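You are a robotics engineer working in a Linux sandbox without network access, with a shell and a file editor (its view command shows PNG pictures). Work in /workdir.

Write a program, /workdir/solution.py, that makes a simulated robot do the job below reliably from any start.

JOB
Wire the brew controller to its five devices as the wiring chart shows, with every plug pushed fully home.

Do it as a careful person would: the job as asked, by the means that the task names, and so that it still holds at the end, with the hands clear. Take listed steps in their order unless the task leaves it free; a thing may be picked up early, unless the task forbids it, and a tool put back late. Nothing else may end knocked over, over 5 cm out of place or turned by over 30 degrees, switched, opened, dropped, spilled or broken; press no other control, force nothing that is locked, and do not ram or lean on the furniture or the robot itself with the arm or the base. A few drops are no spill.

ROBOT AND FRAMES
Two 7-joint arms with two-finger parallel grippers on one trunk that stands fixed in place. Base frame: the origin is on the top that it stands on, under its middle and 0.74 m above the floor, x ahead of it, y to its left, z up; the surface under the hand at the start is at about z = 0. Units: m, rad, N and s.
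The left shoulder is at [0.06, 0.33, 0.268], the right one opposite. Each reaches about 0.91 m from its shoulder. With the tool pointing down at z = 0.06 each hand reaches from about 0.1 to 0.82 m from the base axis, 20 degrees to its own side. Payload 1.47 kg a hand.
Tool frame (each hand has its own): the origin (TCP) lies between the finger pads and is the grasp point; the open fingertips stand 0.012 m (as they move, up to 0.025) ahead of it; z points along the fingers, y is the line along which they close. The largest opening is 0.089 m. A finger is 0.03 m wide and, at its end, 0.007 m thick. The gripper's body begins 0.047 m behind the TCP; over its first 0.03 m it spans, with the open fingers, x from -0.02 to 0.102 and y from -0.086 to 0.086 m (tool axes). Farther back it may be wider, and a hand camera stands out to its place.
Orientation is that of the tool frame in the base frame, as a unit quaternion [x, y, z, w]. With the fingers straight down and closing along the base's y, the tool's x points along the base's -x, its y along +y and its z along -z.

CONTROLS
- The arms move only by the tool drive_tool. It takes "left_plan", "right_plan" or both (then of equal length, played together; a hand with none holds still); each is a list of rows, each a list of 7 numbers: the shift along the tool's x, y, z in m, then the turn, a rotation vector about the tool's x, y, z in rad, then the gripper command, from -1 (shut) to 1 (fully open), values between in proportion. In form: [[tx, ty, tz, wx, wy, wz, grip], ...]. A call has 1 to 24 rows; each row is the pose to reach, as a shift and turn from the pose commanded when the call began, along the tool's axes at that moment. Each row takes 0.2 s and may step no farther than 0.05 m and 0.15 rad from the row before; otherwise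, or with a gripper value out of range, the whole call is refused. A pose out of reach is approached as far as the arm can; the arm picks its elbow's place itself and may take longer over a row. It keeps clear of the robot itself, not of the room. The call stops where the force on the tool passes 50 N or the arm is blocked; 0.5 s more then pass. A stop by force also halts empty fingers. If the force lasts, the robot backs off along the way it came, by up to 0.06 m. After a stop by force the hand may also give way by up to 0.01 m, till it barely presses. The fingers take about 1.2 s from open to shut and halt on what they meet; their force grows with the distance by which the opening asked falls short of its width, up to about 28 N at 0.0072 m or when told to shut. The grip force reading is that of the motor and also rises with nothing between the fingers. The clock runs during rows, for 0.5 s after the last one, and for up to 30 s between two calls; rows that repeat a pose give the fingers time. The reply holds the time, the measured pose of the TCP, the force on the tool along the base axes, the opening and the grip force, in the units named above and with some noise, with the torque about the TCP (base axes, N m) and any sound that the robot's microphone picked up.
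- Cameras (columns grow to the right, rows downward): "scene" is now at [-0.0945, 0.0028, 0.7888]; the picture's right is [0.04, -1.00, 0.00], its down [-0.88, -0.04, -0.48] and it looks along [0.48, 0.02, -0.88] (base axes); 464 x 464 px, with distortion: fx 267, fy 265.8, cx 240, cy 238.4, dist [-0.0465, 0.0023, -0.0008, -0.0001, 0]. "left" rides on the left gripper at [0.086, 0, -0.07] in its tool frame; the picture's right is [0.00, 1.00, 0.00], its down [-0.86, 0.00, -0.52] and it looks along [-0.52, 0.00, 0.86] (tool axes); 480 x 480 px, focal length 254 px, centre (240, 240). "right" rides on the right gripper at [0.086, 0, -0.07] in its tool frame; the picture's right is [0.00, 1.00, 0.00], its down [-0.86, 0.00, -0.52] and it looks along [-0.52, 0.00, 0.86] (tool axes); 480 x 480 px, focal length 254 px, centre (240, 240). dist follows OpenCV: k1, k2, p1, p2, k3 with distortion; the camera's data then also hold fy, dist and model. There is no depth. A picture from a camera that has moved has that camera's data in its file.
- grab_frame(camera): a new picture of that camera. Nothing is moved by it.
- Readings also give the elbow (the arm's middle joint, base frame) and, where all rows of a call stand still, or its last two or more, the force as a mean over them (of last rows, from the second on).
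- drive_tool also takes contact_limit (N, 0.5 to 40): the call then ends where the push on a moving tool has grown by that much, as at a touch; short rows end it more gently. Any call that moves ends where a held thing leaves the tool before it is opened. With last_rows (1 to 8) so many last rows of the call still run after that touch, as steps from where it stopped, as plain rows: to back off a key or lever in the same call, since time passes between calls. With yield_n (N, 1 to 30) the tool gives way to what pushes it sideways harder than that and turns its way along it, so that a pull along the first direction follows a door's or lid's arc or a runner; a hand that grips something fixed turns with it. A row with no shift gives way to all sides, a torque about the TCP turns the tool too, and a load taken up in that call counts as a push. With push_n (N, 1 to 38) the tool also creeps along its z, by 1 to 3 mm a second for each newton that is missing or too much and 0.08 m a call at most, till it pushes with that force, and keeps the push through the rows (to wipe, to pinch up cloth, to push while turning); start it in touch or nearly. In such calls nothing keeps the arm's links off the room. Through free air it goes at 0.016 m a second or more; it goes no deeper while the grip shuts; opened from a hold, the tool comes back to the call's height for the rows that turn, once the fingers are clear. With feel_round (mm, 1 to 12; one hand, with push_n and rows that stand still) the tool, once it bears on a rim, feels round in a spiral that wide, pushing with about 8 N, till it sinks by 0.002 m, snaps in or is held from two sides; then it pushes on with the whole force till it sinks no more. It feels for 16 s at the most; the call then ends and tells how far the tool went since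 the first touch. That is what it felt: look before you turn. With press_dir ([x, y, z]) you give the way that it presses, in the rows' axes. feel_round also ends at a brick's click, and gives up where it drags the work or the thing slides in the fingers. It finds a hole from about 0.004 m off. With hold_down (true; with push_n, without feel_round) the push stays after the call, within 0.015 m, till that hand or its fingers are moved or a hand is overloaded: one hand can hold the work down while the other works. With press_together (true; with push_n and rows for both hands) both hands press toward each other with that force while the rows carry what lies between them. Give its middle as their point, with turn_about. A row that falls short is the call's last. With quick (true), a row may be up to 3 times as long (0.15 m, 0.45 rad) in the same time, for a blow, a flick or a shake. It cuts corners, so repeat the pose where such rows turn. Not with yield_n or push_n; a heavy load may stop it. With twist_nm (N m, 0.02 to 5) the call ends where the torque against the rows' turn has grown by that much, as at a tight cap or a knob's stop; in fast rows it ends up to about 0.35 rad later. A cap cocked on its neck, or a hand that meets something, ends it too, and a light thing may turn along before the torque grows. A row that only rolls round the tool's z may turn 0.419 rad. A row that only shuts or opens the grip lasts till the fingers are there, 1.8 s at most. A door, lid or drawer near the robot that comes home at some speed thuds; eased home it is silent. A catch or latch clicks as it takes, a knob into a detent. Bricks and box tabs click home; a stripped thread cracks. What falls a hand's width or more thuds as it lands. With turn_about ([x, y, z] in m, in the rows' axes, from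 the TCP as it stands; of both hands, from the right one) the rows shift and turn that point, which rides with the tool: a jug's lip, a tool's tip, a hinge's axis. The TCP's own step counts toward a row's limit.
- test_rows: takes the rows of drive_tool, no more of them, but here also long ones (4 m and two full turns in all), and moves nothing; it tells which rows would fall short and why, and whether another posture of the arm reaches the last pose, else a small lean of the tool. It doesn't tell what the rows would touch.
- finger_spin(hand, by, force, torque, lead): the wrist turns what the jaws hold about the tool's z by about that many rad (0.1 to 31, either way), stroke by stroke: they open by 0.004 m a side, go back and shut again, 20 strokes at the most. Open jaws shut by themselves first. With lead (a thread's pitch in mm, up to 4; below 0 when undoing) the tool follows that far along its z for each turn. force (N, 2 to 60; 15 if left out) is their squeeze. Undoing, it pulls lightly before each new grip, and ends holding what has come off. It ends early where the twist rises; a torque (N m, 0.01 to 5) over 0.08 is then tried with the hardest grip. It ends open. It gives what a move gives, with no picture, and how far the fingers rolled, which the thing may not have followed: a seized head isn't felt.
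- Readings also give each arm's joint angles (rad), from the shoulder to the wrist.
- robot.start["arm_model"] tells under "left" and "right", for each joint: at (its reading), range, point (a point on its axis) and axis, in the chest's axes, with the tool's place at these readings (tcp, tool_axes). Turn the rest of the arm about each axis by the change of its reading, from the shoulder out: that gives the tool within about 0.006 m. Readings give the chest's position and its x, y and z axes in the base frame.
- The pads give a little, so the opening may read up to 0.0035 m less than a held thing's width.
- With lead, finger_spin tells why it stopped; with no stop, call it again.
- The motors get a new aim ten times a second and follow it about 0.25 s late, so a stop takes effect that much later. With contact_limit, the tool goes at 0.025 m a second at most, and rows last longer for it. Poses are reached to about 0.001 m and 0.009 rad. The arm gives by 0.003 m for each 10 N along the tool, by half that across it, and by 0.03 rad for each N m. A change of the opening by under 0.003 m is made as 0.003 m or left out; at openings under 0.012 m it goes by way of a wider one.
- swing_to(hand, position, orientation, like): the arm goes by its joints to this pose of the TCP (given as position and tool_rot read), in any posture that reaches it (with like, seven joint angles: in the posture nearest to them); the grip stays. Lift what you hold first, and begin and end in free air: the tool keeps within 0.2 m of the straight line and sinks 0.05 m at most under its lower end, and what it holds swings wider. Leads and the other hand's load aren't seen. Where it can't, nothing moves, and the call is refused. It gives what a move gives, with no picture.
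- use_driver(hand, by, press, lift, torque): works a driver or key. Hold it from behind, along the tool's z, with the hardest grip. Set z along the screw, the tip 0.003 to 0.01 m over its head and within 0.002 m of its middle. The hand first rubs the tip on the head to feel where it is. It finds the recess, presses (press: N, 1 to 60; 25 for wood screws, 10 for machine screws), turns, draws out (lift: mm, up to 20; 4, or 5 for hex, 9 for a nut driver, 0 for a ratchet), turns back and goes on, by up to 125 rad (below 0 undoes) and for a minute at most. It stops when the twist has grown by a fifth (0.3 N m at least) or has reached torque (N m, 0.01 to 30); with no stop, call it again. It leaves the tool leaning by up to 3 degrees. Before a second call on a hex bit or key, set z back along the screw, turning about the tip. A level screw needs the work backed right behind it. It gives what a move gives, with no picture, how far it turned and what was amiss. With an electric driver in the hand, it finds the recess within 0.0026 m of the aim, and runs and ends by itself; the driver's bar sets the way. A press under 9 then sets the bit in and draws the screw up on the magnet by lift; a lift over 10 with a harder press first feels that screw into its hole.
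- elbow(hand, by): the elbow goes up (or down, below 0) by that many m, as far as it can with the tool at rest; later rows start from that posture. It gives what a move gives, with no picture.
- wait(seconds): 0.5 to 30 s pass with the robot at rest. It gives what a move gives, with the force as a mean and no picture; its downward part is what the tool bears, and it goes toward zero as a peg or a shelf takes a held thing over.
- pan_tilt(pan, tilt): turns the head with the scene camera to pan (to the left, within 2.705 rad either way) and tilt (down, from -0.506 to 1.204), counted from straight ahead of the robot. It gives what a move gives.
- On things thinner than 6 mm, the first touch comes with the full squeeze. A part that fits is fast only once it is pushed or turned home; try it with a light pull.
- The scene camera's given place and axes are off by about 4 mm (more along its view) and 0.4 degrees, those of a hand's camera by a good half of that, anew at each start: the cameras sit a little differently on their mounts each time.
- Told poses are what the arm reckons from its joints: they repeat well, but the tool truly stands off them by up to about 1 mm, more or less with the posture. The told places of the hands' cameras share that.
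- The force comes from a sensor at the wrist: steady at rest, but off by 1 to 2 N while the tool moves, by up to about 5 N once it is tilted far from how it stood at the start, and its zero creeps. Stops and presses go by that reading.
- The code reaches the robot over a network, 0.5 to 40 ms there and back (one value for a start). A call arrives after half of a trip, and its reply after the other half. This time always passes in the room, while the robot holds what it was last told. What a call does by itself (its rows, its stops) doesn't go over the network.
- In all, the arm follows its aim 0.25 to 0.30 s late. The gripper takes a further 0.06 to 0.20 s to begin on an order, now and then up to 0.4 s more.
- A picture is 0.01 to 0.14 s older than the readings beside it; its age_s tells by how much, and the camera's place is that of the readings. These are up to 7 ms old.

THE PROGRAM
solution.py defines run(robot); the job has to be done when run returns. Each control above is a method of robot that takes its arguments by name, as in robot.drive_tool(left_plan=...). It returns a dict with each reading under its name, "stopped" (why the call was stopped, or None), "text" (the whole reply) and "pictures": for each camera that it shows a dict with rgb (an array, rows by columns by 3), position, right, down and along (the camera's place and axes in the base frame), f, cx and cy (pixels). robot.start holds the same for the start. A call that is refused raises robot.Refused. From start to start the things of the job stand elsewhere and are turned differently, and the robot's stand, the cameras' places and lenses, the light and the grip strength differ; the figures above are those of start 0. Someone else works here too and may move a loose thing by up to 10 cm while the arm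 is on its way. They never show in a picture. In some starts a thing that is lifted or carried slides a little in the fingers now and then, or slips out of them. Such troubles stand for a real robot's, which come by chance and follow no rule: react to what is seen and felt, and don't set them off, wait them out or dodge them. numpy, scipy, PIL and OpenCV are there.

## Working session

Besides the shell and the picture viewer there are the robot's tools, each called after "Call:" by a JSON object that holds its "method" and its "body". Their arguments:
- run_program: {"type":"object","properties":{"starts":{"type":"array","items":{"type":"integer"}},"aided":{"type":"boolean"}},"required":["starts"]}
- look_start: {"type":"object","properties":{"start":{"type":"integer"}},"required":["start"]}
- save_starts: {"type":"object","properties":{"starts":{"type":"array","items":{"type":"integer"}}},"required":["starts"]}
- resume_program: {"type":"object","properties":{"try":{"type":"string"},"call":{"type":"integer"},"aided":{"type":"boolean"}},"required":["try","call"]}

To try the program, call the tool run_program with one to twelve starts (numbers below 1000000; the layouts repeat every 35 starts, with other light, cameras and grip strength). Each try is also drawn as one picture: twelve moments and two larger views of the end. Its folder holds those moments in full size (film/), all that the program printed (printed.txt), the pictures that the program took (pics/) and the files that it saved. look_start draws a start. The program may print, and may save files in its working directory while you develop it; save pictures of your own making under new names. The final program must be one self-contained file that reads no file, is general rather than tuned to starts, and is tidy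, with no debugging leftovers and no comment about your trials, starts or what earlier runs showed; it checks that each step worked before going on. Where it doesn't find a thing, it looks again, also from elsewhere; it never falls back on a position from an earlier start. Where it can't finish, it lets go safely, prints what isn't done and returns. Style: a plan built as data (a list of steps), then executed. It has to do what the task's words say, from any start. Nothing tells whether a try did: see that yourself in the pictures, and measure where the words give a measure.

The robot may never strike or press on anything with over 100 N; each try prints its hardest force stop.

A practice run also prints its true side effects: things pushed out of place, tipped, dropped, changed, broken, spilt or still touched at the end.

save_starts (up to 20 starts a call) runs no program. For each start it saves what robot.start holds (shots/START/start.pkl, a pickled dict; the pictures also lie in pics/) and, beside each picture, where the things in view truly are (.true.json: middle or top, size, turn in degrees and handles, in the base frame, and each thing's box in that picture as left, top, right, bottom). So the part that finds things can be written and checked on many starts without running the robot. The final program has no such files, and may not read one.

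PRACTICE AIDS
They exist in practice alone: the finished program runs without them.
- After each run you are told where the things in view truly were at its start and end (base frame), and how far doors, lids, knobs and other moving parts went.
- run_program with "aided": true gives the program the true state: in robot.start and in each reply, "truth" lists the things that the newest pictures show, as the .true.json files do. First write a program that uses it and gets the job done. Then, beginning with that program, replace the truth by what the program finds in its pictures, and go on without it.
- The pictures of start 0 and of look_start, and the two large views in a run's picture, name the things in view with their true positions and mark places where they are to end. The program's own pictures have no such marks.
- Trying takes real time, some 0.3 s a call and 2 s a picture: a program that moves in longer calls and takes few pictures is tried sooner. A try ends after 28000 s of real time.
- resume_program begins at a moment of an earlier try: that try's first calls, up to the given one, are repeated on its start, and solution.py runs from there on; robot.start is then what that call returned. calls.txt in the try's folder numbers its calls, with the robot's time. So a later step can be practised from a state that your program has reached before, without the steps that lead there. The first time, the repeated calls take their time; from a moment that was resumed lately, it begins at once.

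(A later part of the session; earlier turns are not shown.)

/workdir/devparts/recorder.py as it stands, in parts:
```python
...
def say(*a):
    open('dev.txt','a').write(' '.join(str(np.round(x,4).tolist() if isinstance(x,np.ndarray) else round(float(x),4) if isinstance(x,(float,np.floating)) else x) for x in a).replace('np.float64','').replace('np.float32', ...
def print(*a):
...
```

View /workdir/tmp/a.png

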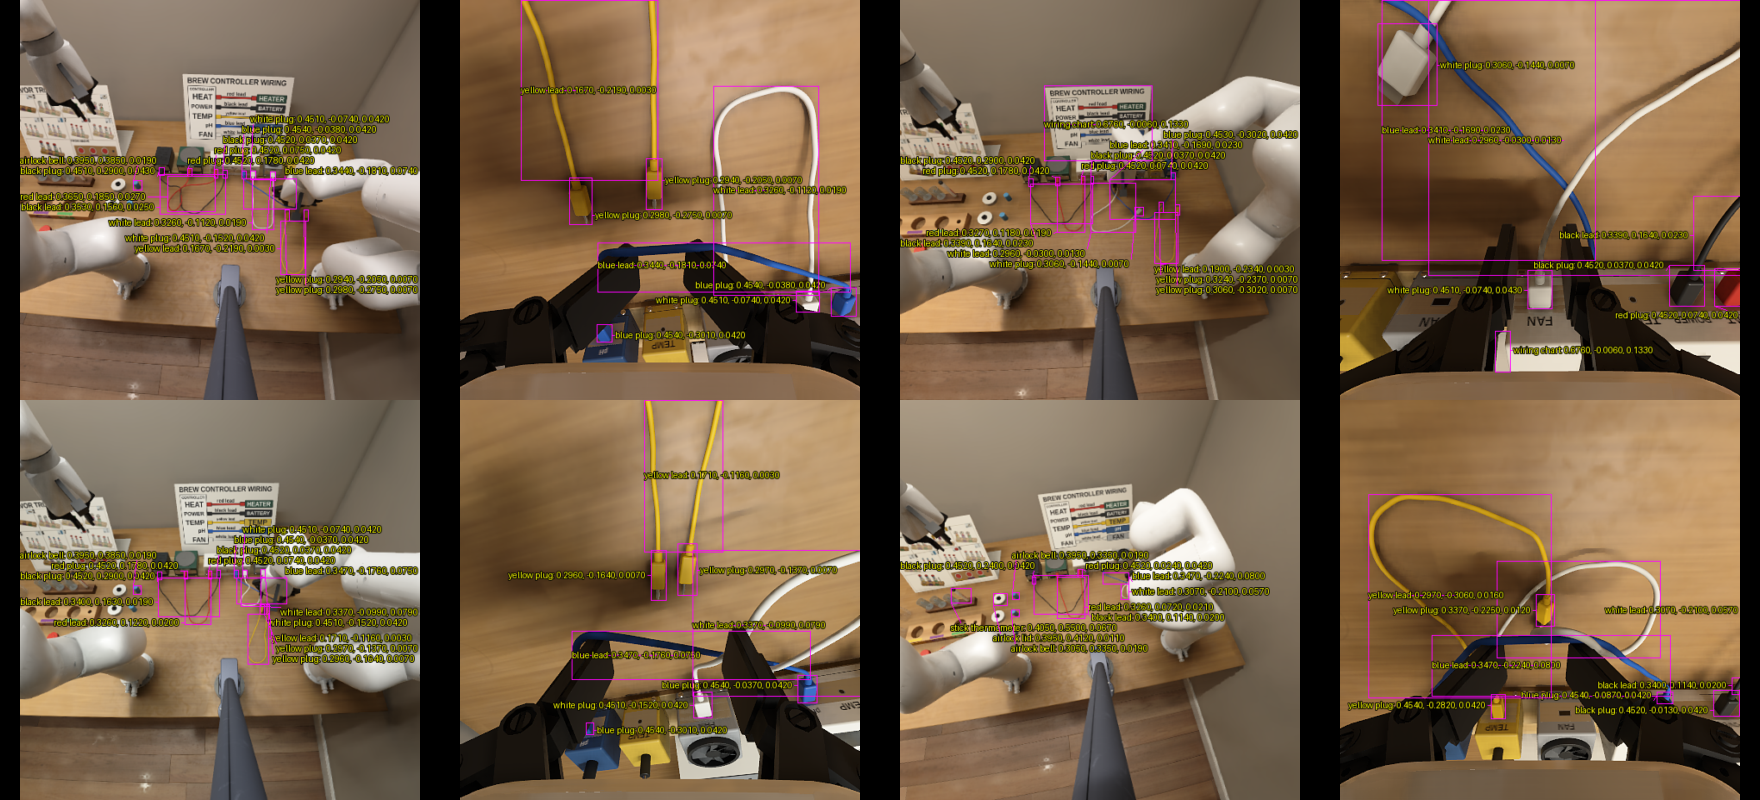

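```bash
cd /workdir && python brief.py 23 11 14 15 16 17 18 19 | grep -v "^board\|Traceback" | sed 's/stopped in row . (\(left\|right\) hand): the force.*got\./TUG/; s/np.float64//g' | cut -c1-230
```

```text
##### 023_start11
222 yellow cTEMP [-0.0542, -0.2822] -0.77  | right cost 1.41 mess 0.00 grip -0.043  (0.0, -0.012, 0.013)   to None  touch [3.5, 0.1, -1.5] felt [10.1, -1.7, -0.5] pushed [15.0, -1.1, -4.0] [-0.0, 4.8, -0.2] [-18.9, 1.2, 0.3] ['hea
284 blue cpH [-0.0131, 0.0904] -0.18  | left cost 0.31 mess 0.00 grip -0.026     to None  
336 blue pH [-0.0261, 0.0257] 0.23  | right cost 1.38 mess 0.00 grip -0.043     to None  
490 black cPOWER [-0.1089, 0.017] 1.37  | left cost 1.24 mess 0.18 grip -0.020 tight    to None  the fingers can't get down round the lead.
520 black cPOWER [-0.1085, 0.0175] 1.39  | left cost 0.91 mess 0.03 grip -0.020 tight (0.0, -0.012, 0.013)   to None  TUG
554 black BATTERY [-0.1376, 0.0247] 1.62  | left cost 0.65 mess 0.02 grip -0.020     to None  TUG
588 black cPOWER [-0.107, 0.0071] 1.41  | left cost 0.37 mess 0.01 grip -0.026     to None  
plain 6
##### 023_start14
99 yellow cTEMP [-0.1487, -0.1125] 0.62  | left cost 0.46 mess 0.03 grip -0.026     to None  
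209 white cFAN [-0.0497, -0.0946] 0.04  | right cost 0.10 mess 0.00 grip -0.020     to None  touch [1.9, 0.0, -0.9] felt [10.1, 0.0, -1.1] pushed [10.6, 0.0, -1.1] [0.1, 5.3, 0.0] [-20.5, -2.6, 5.6] ['heard: snap']
318 blue cpH [-0.0757, 0.0411] 0.97  | left cost 0.27 mess 0.00 grip -0.026     to None  
421 red cHEAT [-0.1341, 0.2319] -0.28  | left cost 1.13 mess 0.00 grip -0.020     to None  touch [0.4, 0.0, 0.2] felt [8.3, -0.4, -0.0] pushed [8.5, -0.1, -0.2] [0.0, 5.5, -0.3] [-19.2, 0.3, 4.3] ['heard: snap']
plain 6
##### 023_start15
224 blue cpH [-0.0366, 0.0326] 1.12  | left cost 2.43 mess 0.00 cord 0.038 z 0.006     to [-0.098, -0.068]  
255 blue cpH [-0.0489, -0.0335] 0.56  | left cost 1.03 mess 0.02 grip -0.043     to None  the plug doesn't go home.
353 blue cpH [-0.0493, -0.0289] 0.58  | left cost 1.31 mess 0.00 grip -0.043  (0.0, 0.012, 0.013)   to None  touch [7.1, 0.7, -0.3] felt [14.4, 1.1, -4.5] pushed [15.3, 0.2, -5.1] [-0.2, 0.2, 0.4] [-21.1, 3.4, 5.7] ['heard: snap']
405 white FAN [-0.0515, -0.1513] 0.0  | right cost 0.06 mess 0.00 grip -0.020     to None  touch [3.0, 0.6, 0.5] felt [7.1, -0.1, 0.3] pushed [10.4, 0.2, 0.0] [0.0, 4.7, -0.1] [-18.8, -1.3, 4.5] ['heard: snap']
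527 black cPOWER [-0.0198, 0.118] 0.32  | left cost 2.27 mess 0.00 cord 0.030 z 0.001     to [-0.114, 0.097]  
plain 8
##### 023_start16
88 white FAN [-0.0915, -0.153] -0.0  | right cost 0.09 mess 0.00 grip -0.020     to None  touch [1.7, 0.2, -0.2] felt [7.9, -0.3, -0.0] pushed [10.4, -0.4, -0.2] [-0.1, 4.5, -0.1] [-18.5, -1.2, 5.1] ['heard: snap']
146 yellow TEMP [-0.0263, -0.2463] 0.65  | right cost 0.88 mess 0.00 grip -0.032     to None  
322 yellow cTEMP [-0.0661, -0.1937] 0.36  | right cost 1.78 mess 0.03 grip -0.020  (0.02, 0.0, 0.013)   to None  
435 red HEATER [0.0126, 0.3483] -0.34  | left cost 1.15 mess 0.01 grip -0.026  (0.0, 0.012, 0.013)   to None  
plain 6
##### 023_start17
38 white cFAN [-0.0503, -0.108] -0.42  | right cost 0.07 mess 0.00 grip -0.023    pitch -0.20 to None  touch [1.1, -0.1, -0.9] felt [2.5, 0.2, -0.9] pushed [6.8, 0.6, -3.8] [-0.1, 4.7, 0.0] [-38.3, 0.1, -0.5] the plug doesn't go h
211 yellow cTEMP [-0.0364, -0.275] -0.56  | right cost 3.02 mess 0.15 cord 0.030 z 0.001     to [-0.133, -0.256]  the fingers can't get down round the lead.
247 yellow cTEMP [-0.0362, -0.2753] -0.64  | right cost 3.47 mess 0.00 cord 0.094 z 0.001     to [-0.161, -0.243]  
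288 yellow cTEMP [-0.0681, -0.1907] 0.06  | right cost 0.90 mess 0.05 grip -0.024    pitch -0.23 to None  the fingers can't get down round the lead.
325 blue pH [-0.0373, -0.0549] 0.08  | right cost 0.70 mess 0.00 grip -0.026     to None  
487 red cHEAT [-0.1785, 0.1821] 0.01  | left cost 1.02 mess 0.00 grip -0.042     to None  touch [2.5, 0.1, -0.7] felt [7.8, -2.4, -1.5] pushed [11.9, -1.4, -2.8] [0.0, 2.5, -0.2] [-27.0, 5.4, 3.9] ['heard: snap']
588 white cFAN [-0.0191, -0.158] 0.92  | right cost 11.91 mess 1.73 cord 0.062 z 0.001     to [-0.142, -0.166] | n1 no hand can get at the plug.
615 white cFAN [-0.0186, -0.1582] 0.92  |  | n0 no hand can get at the plug.
644 white cFAN [-0.0184, -0.1579] 0.92  | right cost 11.46 mess 1.64 cord 0.062 z 0.001     to [-0.142, -0.166] | n1 no hand can get at the plug.
672 white cFAN [-0.0185, -0.1583] 0.91  |  | n0 no hand can get at the plug.
701 white cFAN [-0.0189, -0.1582] 0.92  | right cost 12.06 mess 1.75 cord 0.062 z 0.001     to [-0.142, -0.166] | n1 no hand can get at the plug.
729 white cFAN [-0.0184, -0.1582] 0.92  |  | n0 no hand can get at the plug.
758 white cFAN [-0.0188, -0.1583] 0.92  | right cost 11.43 mess 1.62 cord 0.062 z 0.001     to [-0.142, -0.166] | n1 no hand can get at the plug.
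786 white cFAN [-0.0186, -0.1582] 0.92  | right cost 11.39 mess 1.61 cord 0.062 z 0.001     to [-0.142, -0.166] | n1 no hand can get at the plug.
816 yellow cTEMP [-0.0952, -0.2449] -2.75  |  | n0 the plug is not where it was seen.
844 white cFAN [-0.0186, -0.1581] 0.92  | right cost 11.36 mess 1.61 cord 0.062 z 0.001     to [-0.142, -0.166] | n1 no hand can get at the plug.
872 white cFAN [-0.0185, -0.1583] 0.91  | right cost 11.03 mess 1.60 cord 0.062 z 0.001     to [-0.142, -0.166]  the fingers can't get down round the lead.
909 yellow cTEMP [-0.0856, -0.24] -2.77  | right cost 5.80 mess 0.95 grip -0.020 tight (0.0, -0.034, 0.013)  pitch 0.04 to None  seen yellow 0.37 tilt 85 err [53.5, -10.6, 4.0] -163 the fingers don't hold the lead as they should.
TypeError: slice indices must be integers or None or have an __index__ method |   .
 |   .
plain 5
##### 023_start18
47 white cFAN [-0.0374, -0.0961] -0.52  | right cost 0.06 mess 0.00 grip -0.020     to None  touch [1.8, -0.1, 1.3] felt [6.3, 0.2, 1.0] pushed [10.4, 0.3, 0.1] [-0.1, 5.7, -0.2] [-26.3, -0.9, 2.5] ['heard: snap']
243 blue pH [-0.0295, -0.0191] -0.0  | right cost 0.75 mess 0.00 grip -0.026     to None  
423 red cHEAT [-0.106, 0.2045] -0.45  | left cost 1.01 mess 0.00 grip -0.026     to None  
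593 black BATTERY [-0.0301, 0.2133] 0.22  | left cost 1.31 mess 0.00 grip -0.042     to None  
plain 6
##### 023_start19
146 yellow TEMP [-0.0075, -0.3305] 0.62  | right cost 1.03 mess 0.04 grip -0.032     to None  
207 yellow cTEMP [-0.0437, -0.2849] -0.6  | right cost 3.16 mess 0.15 cord 0.038 z 0.001     to [-0.146, -0.267]  the fingers can't get down round the lead.
247 yellow cTEMP [-0.04, -0.2838] -0.68  | right cost 3.35 mess 0.00 cord 0.094 z 0.001     to [-0.17, -0.245] | n3 
414 blue pH [-0.0251, 0.025] 0.3  | right cost 3.28 mess 0.03 cord 0.134 z 0.001     to [-0.197, 0.002] | n3 gap 0 the fingers don't hold the lead as they should.
447 blue pH [-0.0242, 0.024] 0.33  | left cost 5.12 mess 0.57 cord 0.030 z 0.001     to [-0.12, 0.02]  
589 black BATTERY [-0.0834, 0.1692] 0.37  | left cost 0.39 mess 0.00 grip -0.020     to None  touch [4.0, -1.1, 0.6] felt [10.7, -0.8, -3.4] pushed [10.7, -1.0, -3.7] [-0.0, 8.9, 0.1] [-21.0, 1.1, 7.3] ['heard: snap']
636 red cHEAT [-0.0542, 0.2264] 0.34  | left cost 0.14 mess 0.00 grip -0.020     to None  touch [1.7, 0.8, -0.6] felt [3.7, -0.5, -4.6] pushed [9.4, -0.9, -8.9] [-0.0, 9.6, -0.0] [-38.6, -0.1, 1.2] the plug doesn't go home.
698 red HEATER [-0.0773, 0.2928] 0.62  | left cost 0.64 mess 0.00 grip -0.020  (0.0, 0.022, 0.013)   to None  touch [1.8, -1.2, 0.5] felt [5.8, -0.8, 0.5] pushed [10.1, -1.0, 0.1] [-0.3, 4.9, -0.2] [-28.4, -0.2, 3.2] ['heard: snap
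plain 7
```

```bash
cd /workdir && ls && wc -l parts/* && cat build.sh && cat parts/00_head.py parts/05_data.py
```

```text
__pycache__
base.py
boards.pkl
brief.py
build.sh
calls.py
dev.py
devparts
edit.py
geo.py
kin.py
maps.py
mkresume.sh
mont.py
old
parts
pics
pics.py
runs
shots
solution.py
start0
t1.py
t10.py
t11.py
t12.py
t13.py
t14.py
t15.py
t16.py
t17.py
t18.py
t19.py
t2.py
t20.py
t21.py
t22.py
t23.py
t24.py
t25.py
t26.py
t3.py
t30.py
t31.py
t32.py
t4.py
t40.py
t41.py
t42.py
t43.py
t44.py
t45.py
t5.py
t6.py
t7.py
t8.py
t9.py
tmp
   16 parts/00_head.py
   87 parts/05_data.py
  130 parts/10_geometry.py
   60 parts/20_board.py
   47 parts/25_holes.py
  245 parts/30_table.py
  224 parts/40_holds.py
  124 parts/50_chain.py
  147 parts/55_arm.py
  394 parts/70_job.py
 1474 total
#!/bin/bash
# build.sh [experiment.py]  : dev build with recorder;  build.sh final : clean build
cd /workdir
if [ "$1" = final ]; then cat parts/*.py | grep -v '# DEV$' > solution.py
else cat parts/*.py devparts/recorder.py $@ > solution.py; echo -e "\nrun = recorded(run)" >> solution.py; fi
python -m py_compile solution.py && wc -l solution.py
"""Wires the brew controller to its five devices, one plug after the other.

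The board that carries the devices is found in the pictures, and the sockets' holes fix its place and the
hand cameras' mounts. The plan is a list of steps, a plug and a socket each. Before each step the hands look
the table over and the steps that are left are put in the order that buries the fewest plugs under cords.
A plug that can't be taken cleanly where it lies is first shifted to a free place.
"""
from dataclasses import dataclass, field, replace
from functools import lru_cache

import cv2
import numpy as np
from scipy import ndimage
from scipy.optimize import least_squares
from scipy.spatial.transform import Rotation

# ---------------------------------------------------------------- the things of the job
# Lengths are in metres. The board's frame stands on the table below the middle of the controller's face,
# with x into the face and y to the left.

# The wiring chart: each lead with its two sockets, the left one first.
WIRING = {
    "red": ("HEATER", "controller HEAT"),
    "black": ("BATTERY", "controller POWER"),
    "yellow": ("controller TEMP", "TEMP"),
    "blue": ("controller pH", "pH"),
    "white": ("controller FAN", "FAN"),
}
# Each socket's place along the board, and the kind of plug that it takes.
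SOCKETS = {
    "BATTERY": (0.290, "barrel"), "HEATER": (0.178, "barrel"),
    "controller HEAT": (0.074, "barrel"), "controller POWER": (0.037, "barrel"),
    "controller TEMP": (0.0, "jack"), "controller pH": (-0.037, "jack"), "controller FAN": (-0.074, "usb"),
    "FAN": (-0.152, "usb"), "TEMP": (-0.232, "jack"), "pH": (-0.302, "jack"),
}
SOCKET_Z = 0.0415


@dataclass(frozen=True)
class Kind:
    """A kind of plug: the body's width, the metal tip's length and width, the socket's hole."""
    width: float
    tip: float
    tip_width: float
    hole: tuple
    flat: bool = False


KINDS = {
    "barrel": Kind(0.013, 0.011, 0.0055, (0.0063, 0.0063)),
    "jack": Kind(0.013, 0.015, 0.0035, (0.0044, 0.0044)),
    "usb": Kind(0.017, 0.011, 0.012, (0.0135, 0.0056), flat=True),
}
BODY, NECK, CORD_LENGTH = 0.025, 0.010, 0.41
PLUG_Z, NECK_WIDTH, CORD_WIDTH = 0.0065, 0.007, 0.005

# What the hands keep off, in the board's frame: x from, x to, y from, y to, top.
WALL_Y, BELLS_Y = -0.555, 0.372
PLATE = (0.0, 0.11, -0.34, 0.335, 0.073)
FIXTURES = [
    PLATE,
    (0.018, 0.038, -0.24, -0.224, 0.135),  # the TEMP probe
    (0.018, 0.038, -0.31, -0.294, 0.14),   # the pH probe
    (0.11, 0.5, -0.6, 0.6, 0.09),          # the chart, which leans back
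    (0.16, 0.5, -0.6, 0.6, 0.3),
    (-0.5, -0.045, BELLS_Y, 0.5, 0.04),    # bells and lids
    (-0.5, 0.5, 0.5, 1.0, 0.3),            # taller things beside them
    (-1.0, 1.0, -1.0, WALL_Y, 2.0),
]
# The height that a swinging hand keeps, over the board's x.
SKYLINE = ([-0.02, 0.02, 0.07, 0.1, 0.24, 0.25], [0.07, 0.17, 0.17, 0.3, 0.3, 2.0])

# ---------------------------------------------------------------- the robot

WIDEST, FINGERTIP = 0.089, 0.0254
FINGER_ROW = 258  # a hand's picture shows no finger above this row
HAND_CORNERS = [(0, 0.05, -0.02), (0, -0.05, -0.02), (-0.11, 0, 0.05), (0.02, 0.086, 0.047), (0.02, -0.086, 0.047)]
# Undersides of the hand above its fingers: x from, x to, half width, height over the TCP.
HAND_PARTS = [(-0.008, 0.008, 0.045, 0.02), (-0.008, 0.008, 0.063, 0.033), (-0.03, 0.025, 0.054, 0.048),
              (-0.113, -0.03, 0.025, 0.065), (-0.037, 0.037, 0.054, 0.08), (0.03, 0.057, 0.025, 0.08)]
REST = {"left": [-0.35, -0.45, 0.1, 2.0, 0.05, 1.6, -2.6], "right": [-0.15, -0.45, 0.2, 2.0, 0.1, 1.6, -2.6]}
RAISED = [0.1, -0.4, 0.5, 2.1]
SHOULDER, FOLDED = (0.06, 0.33), 0.228  # an arm is folded right up when its hand is this near its shoulder

# Where the TCP is when the fingers have a plug's body or neck, from the body's front, and what speaks against each.
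GRIPS = {-0.020: 0.0, -0.026: 0.15, -0.032: 0.4, -0.0425: 0.8}
# How much wider than a thing the fingers come down round it.
PLAYS = {0.011: 0.0, 0.006: 0.2}
# Where the fingers may come down, from the hold: they sweep raised cords aside, or comb low ones off the plug.
ENTRIES = {(0.0, 0.0, 0.0): 0.0,
           **{(0.0, y, 0.013): 0.25 + 12 * abs(y) for y in (-0.034, -0.022, -0.012, 0.012, 0.022, 0.034)},
           **{(x, 0.0, 0.013): 0.3 + 12 * abs(x) for x in (-0.04, -0.02, 0.02, 0.04)},
           **{(x, 0.0, 0.0): 0.9 + 15 * abs(x) for x in (-0.03, -0.015, 0.015, 0.03)}}
CARRY_Z, SWING_Z, CLEAR_Z = 0.09, 0.18, 0.27
FIRM_PUSH, HARDEST_PUSH = 18.0, 38.0
LEAST_BODY = 0.0117  # fingers that close farther than this hold a neck or a cord
MOST_TRIES = 12


def kind_of(colour):
    return KINDS[SOCKETS[WIRING[colour][0]][1]]
```

```bash
cd /workdir && cat parts/55_arm.py
```

```text
# ---------------------------------------------------------------- moving an arm

class Setback(Exception):
    """A step went wrong and has to be tried anew."""


class Arm:
    def __init__(self, robot, side):
        self.robot, self.side = robot, side
        self.chain = Chain(robot.start, side)
        self.rest = np.array(REST[side])
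        self.mount = np.zeros(6)
        self.opening = WIDEST
        self.heard, self.balked = [], []
        self.take(robot.start)

    def take(self, reply):
        """Keeps the readings of a reply and tells why the call was stopped, if it was."""
        def reading(name):
            return np.array(reply[f"{self.side}_{name}"], float)

        self.pose = Pose(reading("position"), Rotation.from_quat(reading("tool_rot")).as_matrix() @ DOWN)
        self.force, self.torque = reading("ft_force"), reading("torque")
        self.gap, self.joints = float(reading("finger_gap")), reading("joint angles")
        self.heard += [line for line in reply["text"].splitlines() if "heard" in line]
        return reply["stopped"]

    def call(self, control, **arguments):
        try:
            return self.take(control(**arguments))
        except self.robot.Refused as refusal:
            raise Setback(str(refusal)) from None

    def look(self):
        reply = self.robot.grab_frame(camera=self.side)
        return View(reply["pictures"][self.side], self.side, self.pose, self.mount)

    def drive(self, poses, **options):
        grip = float(np.clip(2 * self.opening / WIDEST - 1, -1, 1))
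        far, angle = self.pose.distance(poses[0])
        lead_in = np.linspace(0, 1, 2 + int(max(far / 0.04, angle / 0.12)))[1:-1]
        steps = [self.pose.inverse() @ pose for pose in [self.pose.towards(poses[0], s) for s in lead_in] + poses]
        rows = [[*(DOWN @ step.p).tolist(), *(DOWN @ rotvec(step.rot)).tolist(), grip] for step in steps]
        return self.call(self.robot.drive_tool, **{f"{self.side}_plan": rows}, **options)

    def glide(self, goal, speed=0.15, **options):
        """A straight move that starts and ends gently."""
        far, angle = self.pose.distance(goal)
        count = 1 + int(max(far / (0.2 * speed), angle / 0.09))
        if count > 22:
            return self.glide(self.pose.towards(goal, 0.5), speed, **options) or self.glide(goal, speed, **options)
        shares = np.arange(1, count + 1) / count
        return self.drive([self.pose.towards(goal, s * s * (3 - 2 * s)) for s in shares], **options)

    def move(self, goal, speed=0.15, within=0.003):
        """Goes through free air and corrects what is left over."""
        for _ in range(4):
            if self.glide(goal, speed):
                raise Setback("the hand met something on its way")
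            far, angle = self.pose.distance(goal)
            if far < within and angle < 10 * within:
                return
        if far > within + 0.003 or angle > 0.04:
            raise Setback("the hand falls short of its goal")

    def creep(self, goal, limit=5.0):
        """Goes slowly where something may be in the way, and gives up at a touch or a tug."""
        stop = self.glide(goal, 0.08, contact_limit=limit)
        if stop or self.pose.distance(goal)[0] > 0.005:
            raise Setback(stop or "the hand falls short of its goal")

    def fingers(self, opening):
        self.opening = opening
        self.drive([self.pose] * 2)

    def swing(self, goal):
        """Goes by the joints to a posture, in parts so short that the way is the foreseen one."""
        for q in np.linspace(self.joints, goal, 2 + int(np.abs(goal - self.joints).max() / 1.3))[1:]:
            pose = self.chain.forward(q)[0]
            if self.call(self.robot.swing_to, hand=self.side, position=pose.p.tolist(), like=q.tolist(),
                         orientation=Rotation.from_matrix(pose.rot @ DOWN).as_quat().tolist()):
                raise Setback("the arm met something in a swing")

    def route(self, goal, board):
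        """Postures that lead clear of the room to the given one, or None."""
        def raised(q):
            return np.r_[RAISED, q[4], np.copysign(1.3, q[5]), q[6]]

        tucked = self.joints + (-0.5, 0, 0.5, 0, 0, 0, 0)
        for first in ([], [tucked], [raised(self.joints)]):
            for last in ([goal], [raised(goal), goal]):
                if self.chain.swings_clear([self.joints, *first, *last], board):
                    return first + last
        return None

    def best_route(self, poses, board):
        """The easiest way to the first pose from which straight moves lead through the others, and its cost."""
        options = [(self.chain.strain(self.chain.trace(q, poses[1:]), board) + 0.03 * np.abs(q - self.joints).sum()
                    + 2 * sum(np.abs(q - balked).max() < 0.8 for balked in self.balked), q)
                   for q in self.chain.postures(poses[0])]
        for cost, q in sorted(options, key=lambda option: option[0]):
            route = self.route(q, board) if cost < np.inf else None
            if route:
                return cost, route
        return np.inf, None

    def follow(self, route):
        if route is None:
            raise Setback("there is no clear way for the arm")
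        try:
            for q in route:
                self.swing(q)
        except Setback:
            self.balked.append(route[-1])
            raise

    def rise(self, board, height=SWING_Z):
        """Goes straight up, and works free of whatever holds the arm back."""
        for attempt in range(8):
            for limit in (4, 6):
                stop = self.pose.p[2] < height - 0.01 and self.glide(self.pose.at_height(height), 0.1, contact_limit=limit)
                if not stop:
                    return
                if "blocked" in stop:
                    self.call(self.robot.elbow, hand=self.side, by=0.05)
            self.shed_cord(board, attempt)
        raise Setback("the hand can't rise")

    def shed_cord(self, board, attempt):
        """Slackens a cord that has caught on a finger and leans aside for it to slide off, farther each time."""
        hand, sign = (board.inverse() @ self.pose).level, (-1) ** attempt
        say('  snag', hand.p, self.force)  # DEV
        slack = hand.at_height(max(hand.p[2] - 0.05, min(hand.p[2], 0.12)))
        slack.p[0] = min(slack.p[0], -0.07)
        self.glide(board @ slack, 0.08, contact_limit=6)
        if slack.p[2] > CARRY_Z:
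            self.fingers(0.07)
        aside = board @ slack @ placed(0, 0.02 * sign * (1 + attempt // 2), 0, 0, 0, 0.5 * sign)
        for pose in (aside, aside.level)[slack.p[2] < 0.11:]:
            if self.chain.strain(self.chain.trace(self.joints, [pose]), board) < np.inf:
                self.glide(pose, 0.08, contact_limit=6)
                break

    def retire(self, board):
        if np.abs(self.joints - self.rest).max() > 0.15:
            self.rise(board)
            self.follow(self.route(self.rest, board))
```

```bash
cd /workdir && cat parts/70_job.py
```

```text
# ---------------------------------------------------------------- doing the job

# Places along the board and turns of the hand from which the sockets' holes are looked at.
HOLE_VIEWS = [("left", 0.23, 0.2), ("left", 0.04, -0.35), ("left", 0.04, 0.45),
              ("right", -0.23, -0.3), ("right", -0.04, 0.3), ("right", -0.04, -0.45)]
# Places from which the table is looked over, and those that are added in turn while something isn't found.
SURVEY = [(-0.03, y, 0.24) for y in (0.25, 0.0, -0.25)]
SEARCHES = [[], [(-0.02, y, 0.19) for y in (0.32, 0.13, -0.13, -0.32)],
            [(-0.13, y, 0.24) for y in (0.3, 0.1, -0.1, -0.3)]]


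@dataclass
class Move:
    """How an arm gets to a hold, and where it lays the plug down; with no place, the plug goes into its socket."""
    arm: Arm
    route: list
    hold: Hold
    place: Pose
    clutter: Clutter


def way_down(hold, place):
    """A slanting way down, which lays the plug out ahead of the hold."""
    return [lifted(place.level.shifted(hold.back * hold.plug.pose.level.rot[:, 0])), place]


def way_in(socket, front):
    """The hand's poses above the socket, before it and with the plug home; `front` is the plug in the hand."""
    tip = KINDS[SOCKETS[socket][1]].tip
    above, before, home = [placed(x, SOCKETS[socket][0], SOCKET_Z) @ front.inverse()
                           for x in (-tip - 0.024, -tip - 0.009, 0.0)]
    return [above.shifted(0.03 * UP), before, home]


def in_hand(hand, plug):
    """Where the fingers have a plug once they have closed on it and so brought it into line."""
    x, _, z = hand.local(plug.p)
    return placed(x, 0, z, 0, plug.pitch - hand.pitch)


class Bench:
    """The two arms, the plan, and what is known of the board."""

    def __init__(self, robot, plan):
        self.robot, self.plan = robot, plan
        self.arms = {side: Arm(robot, side) for side in ("left", "right")}
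        self.busy = "left"
        self.board = None
        self.mirages = []

    @property
    def seated(self):
        return [step.socket for step in self.plan if step.state != LOOSE]

    # ---- looking

    def use(self, side):
        """An arm to work with, once the other is out of its way."""
        self.arms["right" if side == "left" else "left"].retire(self.board)
        self.busy = side
        self.arms[side].rise(self.board)
        return self.arms[side]

    def view_from(self, pose, sides):
        """A picture by the first of the arms that can bring its hand to a pose."""
        for side in sides:
            route = self.arms[side].best_route([self.board @ pose], self.board)[1]
            if route:
                arm = self.use(side)
                arm.follow(route)
                arm.drive([arm.pose])
                return arm.look()
        raise Setback("no arm can look from there")

    def view_down(self, place):
        """A picture of the table from a place, by the arm that is out already unless the other is much nearer."""
        y = self.board.at(place)[1] + (0.13 if self.busy == "left" else -0.13)
        return self.view_from(placed(*place, 0, -0.25), ("left", "right") if y > 0 else ("right", "left"))

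    def find_sockets(self):
        """Finds the board roughly, from farther off if need be, and then exactly by its sockets' holes."""
        views = [View(picture) for picture in self.robot.start["pictures"].values()]
        for pan in (None, 0.0, 0.35, -0.35):
            if pan is not None:
                for arm in self.arms.values():
                    arm.retire(self.board)
                self.robot.pan_tilt(pan=pan, tilt=0.95)
                views.append(View(self.robot.grab_frame(camera="scene")["pictures"]["scene"]))
            self.board, match = find_board(views)
            if match < 0.45:
                continue
            self.robot.tag = 'holes'  # DEV
            close = [self.view_from(placed(0, y, 0, yaw) @ placed(-0.045, 0, 0.115, 0, 0.3), [side])
                     for side, y, yaw in HOLE_VIEWS]
            self.board, mounts, holes = fit_board(close, self.board)
            say('board', match, self.board.p, self.board.yaw, len(holes))  # DEV
            if all(sum(side == seer for seer, _ in holes) >= 4 for side in self.arms):
                for side, arm in self.arms.items():
                    arm.mount = mounts[side]
                return
        raise Setback("the sockets are not to be found")

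    def take_stock(self, places):
        """Looks the table and the sockets over, and brings each step up to date."""
        self.robot.tag = 'survey'  # DEV
        places = sorted(places, key=lambda place: place[1], reverse=self.busy == "left")
        views = {place: self.view_down(place) for place in places}
        sights = [Sight(views[place], self.board, SOCKET_Z) for place in SURVEY]
        for step in self.plan:
            self.check_seat(step, sights)
        self.match_plugs([Sight(view, self.board) for view in views.values()])

    def check_seat(self, step, sights):
        """Compares a step's socket with what is known of it; a second look decides where the two differ."""
        def seen(sights):
            plug = plug_at(sights, step.colour, step.socket)
            if plug is None:
                return LOOSE, None
            return HOME if step.state == HOME and -plug.pose.p[0] < step.leeway else HALF_IN, plug

        state, step.plug = seen(sights)
        if state != step.state:
            self.robot.tag = 'seat'  # DEV
            say('  doubt', self.robot.n, step.socket, step.state, '->', state, step.plug and (step.plug.pose.p[0], step.plug.score))  # DEV
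            place = (-0.02, np.clip(SOCKETS[step.socket][0], -0.28, 0.28), 0.19)
            step.state, step.plug = seen([Sight(self.view_down(place), self.board, SOCKET_Z)])
            step.clicked &= step.state != LOOSE
            say('  again', step.state, step.plug and (step.plug.pose.p[0], step.plug.score))  # DEV

    def loose_plugs(self, sights, colour):
        return loose_plugs(sights, colour, [socket for socket in WIRING[colour] if socket in self.seated])

    def match_plugs(self, sights):
        """Gives each open step the loose plug on its socket's side, where one is seen."""
        for colour in WIRING:
            steps = [step for step in self.plan if step.colour == colour and step.state == LOOSE]
            plugs = self.loose_plugs(sights, colour) if steps else []
            plugs.sort(key=lambda plug: sum(m.colour == colour and m.apart(plug) < 0.008 for m in self.mirages))
            for step, plug in zip(steps, sorted(plugs[:len(steps)], key=lambda plug: -plug.middle[1]) + [None, None]):
                step.plug = plug

    def inspect(self, step):
        """Looks at a step's plug from both sides and measures how it lies."""
        self.robot.tag = 'side ' + step.colour  # DEV
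        (x, y, _), across = step.plug.middle, step.plug.pose.level.rot[:, 1] * (0.05, 0.11, 0)
        across *= np.sign(across[1] + 1e-9) * (1 if self.busy == "left" else -1)
        centre = np.array([min(x + 0.04, -abs(across[0])), np.clip(y, -0.28, 0.28), 0.19])
        sights = [Sight(self.view_down(centre + sign * across), self.board) for sign in (1, -1)]
        plugs = [measure(sights, plug) for plug in self.loose_plugs(sights, step.colour)
                 if plug.apart(step.plug) < 0.02]
        plugs = [plug for plug in plugs if plug.score > 0.42]
        if not plugs:
            self.mirages.append(step.plug)
            raise Setback("the plug is not where it was seen")
        step.plug = max(plugs, key=lambda plug: plug.score - 20 * plug.apart(step.plug))
        return sights

    # ---- choosing

    def choose(self, step, sights):
        """The best way on for a step: straight into the socket, or to a free place first."""
        clutter, options = Clutter(sights, step.plug), []
        for hold in holds_of(step.plug, cord_course(sights, step.plug)):
            failures = sum(hold.entrance.distance(hand)[0] < 0.01 for hand in step.failed_holds)
            cost = hold.cost + 5 * clutter.mess(hold) + 1.5 * failures
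            options.append((cost + 2 + 0.6 * step.shifts, hold, True))
            if hold.firm:
                options.append((cost, hold, False))
        best, least, tried = None, np.inf, []
        for cost, hold, shift in sorted(options, key=lambda option: option[0]):
            if cost + 0.7 > least:
                break
            folded = fold_room(self.board.at([hold.hand.p, hold.entrance.p])).min() < 0
            sort = shift, hold.backwards, round(hold.hand.yaw, 1), folded
            if sort in tried or min(hand_room(p, hold.opening, self.seated) for p in (hold.hand, hold.entrance)) < 0.002:
                continue
            tried.append(sort)
            place = free_place(clutter, hold, step.shift_wanted(), self.board, self.seated) if shift else None
            way = [hold.lookout.at_height(max(hold.lookout.p[2], SWING_Z)), hold.entrance, hold.hand,
                   *hold.way_out(self.board, self.seated),
                   *(way_down(hold, place) if shift else way_in(step.socket, in_hand(hold.hand, step.plug.pose)))]
            for arm in self.arms.values():
                strain, route = arm.best_route([self.board @ pose for pose in way], self.board)
                if cost + strain < least:
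                    best, least = Move(arm, route, hold, place, clutter), cost + strain
        if best is None:
            raise Setback("no hand can get at the plug")
        dev_choice(self, best, least)  # DEV
        return best

    def approach(self, step):
        """Brings a hand over the plug, and settles on a move by what its camera sees from there."""
        sides = self.inspect(step)
        move = self.choose(step, sides)
        for _ in range(3):
            arm, aim = self.use(move.arm.side), move.hold
            arm.follow(move.route)
            arm.opening = aim.opening
            arm.move(self.board @ aim.lookout)
            arm.fingers(aim.opening)
            self.robot.tag = 'close ' + step.colour  # DEV
            sights = [*sides, Sight(arm.look(), self.board)]
            fit, score = settle(sights[-1:], step.colour, step.plug.fit)
            if sights[-1].sees(step.plug.middle) and (score < 0.25 or np.linalg.norm((fit - step.plug.fit)[:3]) > 0.006):
                raise Setback("the plug is no longer where it was seen")
            step.plug = measure(sights, step.plug)
            dev_error(self, step.plug)  # DEV
            move = self.choose(step, sights)
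            far, angle = aim.hand.distance(move.hold.hand)
            if move.arm is arm and far < 0.03 and angle < 0.5 and move.route[-1][5] * arm.joints[5] > 0:
                return move
        raise Setback("the pictures disagree on where to take the lead")

    # ---- handling

    def grasp(self, arm, hold):
        """Closes the fingers on a hold; tells where the plug's front sits in the hand."""
        self.robot.tag = 'take'  # DEV
        arm.opening, arm.heard = hold.opening, []
        arm.move(self.board @ hold.entrance.at_height(CARRY_Z + 0.02), within=0.001)
        arm.fingers(hold.opening)
        for pose in (hold.entrance, hold.hand.at_height(hold.entrance.p[2]), hold.hand):
            if arm.pose.distance(self.board @ pose)[0] > 0.002 and arm.glide(self.board @ pose, 0.04, contact_limit=4):
                arm.drive([arm.pose.shifted(0.001 * UP)])
                break
        hand, plug = self.board.inverse() @ arm.pose, hold.plug.pose
        if hand.distance(hold.hand)[0] > 0.005:
            raise Setback("the fingers can't get down round the lead")
        arm.fingers(0)
        say('  gap', arm.gap, hold.hand.local(hand.p))  # DEV
        on_body = LEAST_BODY < arm.gap < 0.019
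        if not (0.002 < arm.gap < 0.0105 if hold.back else on_body or 0.0058 < arm.gap < 0.0085):
            raise Setback("the fingers don't hold the lead as they should")
        if on_body and plug.p[2] == PLUG_Z and not kind_of(hold.plug.colour).flat:
            plug = plug.at_height(arm.gap / 2)
        front = in_hand(hand, plug)
        if not on_body:
            front.p[0] = max(front.p[0], -min(GRIPS))
        return front

    def lay_down(self, arm, hold, place):
        self.robot.tag = 'lay'  # DEV
        above, below = way_down(hold, place)
        if arm.glide(self.board @ Pose(above.p, place.rot), 0.08, contact_limit=5):
            below = lifted(self.board.inverse() @ arm.pose).at_height(place.p[2])
        arm.glide(self.board @ below.shifted(0.002 * UP), 0.06, contact_limit=4)

    def insert(self, arm, step, front):
        """Brings the held plug into its socket and pushes until it has snapped in and goes no deeper."""
        kind, mouth = kind_of(step.colour), socket_pose(self.board, step.socket)
        tip = front @ placed(kind.tip, 0, 0)
        above, before, home = [self.board @ pose for pose in way_in(step.socket, front)]
        self.robot.tag = 'carry'  # DEV
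        arm.creep(above, 5 + 2 * min(step.tries, 3))
        arm.creep(before)
        arm.move(before, 0.05, within=0.0003)
        self.robot.tag = 'ready ' + step.colour; arm.look(); self.robot.tag = 'push'  # DEV
        zero = arm.force, arm.torque
        arm.glide(home, 0.012, contact_limit=3)
        dev_state(arm, mouth, tip, zero, 'touch')  # DEV
        if mouth.local(arm.pose.at(tip.p))[0] < kind.tip - 0.007:
            arm.drive([arm.pose] * 3, feel_round=4, push_n=8, press_dir=[-1, 0, 0])
            dev_state(arm, mouth, tip, zero, 'felt')  # DEV
        if mouth.local(arm.pose.at(tip.p))[0] < 0.002 or not self.push(arm, mouth, tip, zero):
            arm.glide(arm.pose.shifted(before.p - home.p), 0.03, contact_limit=35)
            raise Setback("the plug doesn't go home")
        step.state, step.clicked = HOME, True

    @staticmethod
    def push(arm, mouth, tip, zero):
        """Pushes on, giving way sideways and to a plug that sits tilted; tells whether the plug snapped in."""
        def load():
            force, torque = (arm.force - zero[0]) @ mouth.rot, (arm.torque - zero[1]) @ mouth.rot
            return force, torque + np.cross(mouth.local(arm.pose.p) - (0.003, 0, 0), force)

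        pivot, snapped = tip @ placed(-0.008, 0, 0), False
        tilt = (arm.pose @ tip).pitch
        tilt *= abs(tilt) > 0.07
        for _ in range(20):
            start, (force, moment) = mouth.local(arm.pose.at(pivot.p)), load()
            if abs(moment[1]) > 0.1 and not snapped:
                tilt = np.clip(tilt - np.copysign(0.04, moment[1]), tip.pitch - 0.16, min(tip.pitch + 0.55, 0.32))
            aim = start + (0.002, *np.clip(0.00015 * force[1:], -0.001, 0.001))
            arm.drive([mouth @ placed(*aim, 0, tilt) @ pivot.inverse()])
            depth, push = mouth.local(arm.pose.at(pivot.p))[0], -load()[0][0]
            snapped = any("snap" in sound for sound in arm.heard)
            if push > HARDEST_PUSH or (snapped and push > FIRM_PUSH and depth - start[0] < 0.0004):
                break
            if mouth.local(arm.pose.p)[0] > -0.016 or depth > 0.018:
                break
        dev_state(arm, mouth, tip, zero, 'pushed')  # DEV
        for _ in range(4):
            if np.linalg.norm(arm.force - zero[0]) > 2.5:
                arm.drive([arm.pose.shifted(0.00022 * (arm.force - zero[0]))])
        return snapped

    def press_home(self, step):
        """Pushes a plug that stands out of its socket. If it won't go, it was home or has to come out again."""
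        kind, mouth = kind_of(step.colour), socket_pose(self.board, step.socket)
        hold = Hold(step.plug, step.plug.pose @ placed(max(GRIPS), 0, FINGERTIP - 0.004), kind.width, max(PLAYS), 0)
        way = [self.board @ pose for pose in (hold.hand.at_height(SWING_Z), hold.hand)]
        routes = {side: arm.best_route(way, self.board) for side, arm in self.arms.items()}
        arm = self.use(min(routes, key=lambda side: routes[side][0]))
        arm.follow(arm.best_route(way, self.board)[1])
        try:
            tip = self.grasp(arm, hold) @ placed(kind.tip, 0, 0)
            snapped = self.push(arm, mouth, tip, (arm.force, arm.torque))
            if not snapped and not step.clicked:
                outside = hold.hand @ placed(-0.05, 0, 0)
                if not arm.glide(self.board @ outside, 0.03, contact_limit=35):
                    arm.glide(self.board @ outside.at_height(FINGERTIP + 0.004), 0.06, contact_limit=4)
                raise Setback("the plug doesn't go home")
            step.state, step.clicked = HOME, True
            if not snapped:
                step.leeway += 0.0015
        finally:
            self.let_go(arm, hold)

    def let_go(self, arm, hold):
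        self.robot.tag = 'letgo'  # DEV
        held = arm.gap if arm.opening == 0 else 0.0
        arm.fingers(max(held, hold.width if hold.back else kind_of(hold.plug.colour).width) + 0.009)
        arm.rise(self.board, CLEAR_Z)

    def fetch(self, step):
        """Takes a loose plug to its socket, or to a free place if it can't be held well enough for that."""
        move = self.approach(step)
        arm, hold = move.arm, move.hold
        try:
            front = self.grasp(arm, hold)
            if not move.place and kind_of(step.colour).flat and arm.gap < LEAST_BODY:
                raise Setback("the fingers have missed the plug's body")
            for pose in hold.way_out(self.board, self.seated):
                arm.creep(self.board @ pose)
            if move.place:
                self.lay_down(arm, hold, move.place)
                step.shifts, step.urgency = step.shifts + 1, 3 - step.shifts
            else:
                self.insert(arm, step, front)
        except Setback:
            step.failed_holds.append(hold.entrance)
            if arm.opening == 0 and arm.gap > 0.002 and arm.pose.p[2] > hold.hand.p[2] + 0.012:
                arm.glide(self.board @ lifted(self.board.inverse() @ arm.pose), 0.08, contact_limit=8)
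                self.lay_down(arm, hold, free_place(move.clutter, hold, np.zeros(3), self.board, self.seated))
            raise
        finally:
            self.let_go(arm, hold)

    # ---- following the plan

    def next_step(self):
        """The step to work on now, or None where no open step's plug is in sight."""
        steps = [step for step in self.plan if step.state != HOME and step.plug and step.tries < MOST_TRIES]
        return next(iter([step for step in steps if step.state == HALF_IN] or easiest_order(steps)), None)

    def work(self):
        """Goes on until the pictures show every plug home, or nothing more can be done."""
        fruitless = 0
        while fruitless < 2 * len(SEARCHES):
            try:
                fruitless += 1
                self.take_stock(SURVEY + SEARCHES[(fruitless - 1) % len(SEARCHES)])
                if all(step.state == HOME for step in self.plan):
                    say('seat', self.robot.n, *[(s.socket, round(float(s.plug.pose.p[0]), 4), round(float(s.plug.score), 2)) for s in self.plan])  # DEV
                    return
                step = self.next_step()
                if step:
                    say('==', self.robot.n, step.colour, step.socket, step.plug.pose.p[:2], round(step.plug.pose.yaw, 2), 'HALF' * (step.state == HALF_IN), 'unseen', [s.socket for s in self.plan if not s.plug])  # DEV
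                    fruitless, step.tries, step.urgency = 0, step.tries + 1, min(step.urgency, 0) - 1
                    (self.fetch if step.state == LOOSE else self.press_home)(step)
                    say('SEATED', self.robot.n, self.seated)  # DEV
            except Setback as setback:
                print(f"Trying anew: {setback}.")

    def stand_back(self):
        for arm in self.arms.values():
            try:
                arm.retire(self.board)
            except Setback as setback:
                print(f"The {arm.side} arm stays where it is: {setback}.")


def run(robot):
    plan = [Step(colour, socket) for colour, sockets in WIRING.items() for socket in sockets]
    bench = Bench(robot, plan)
    try:
        bench.find_sockets()
        bench.work()
    except Setback as setback:
        print(f"Stopping: {setback}.")
    bench.stand_back()
    undone = [f"Not done: the {step.colour} lead is {step.state} {step.socket}." for step in plan if step.state != HOME]
    print("\n".join(undone) or "All ten plugs are home.")
```

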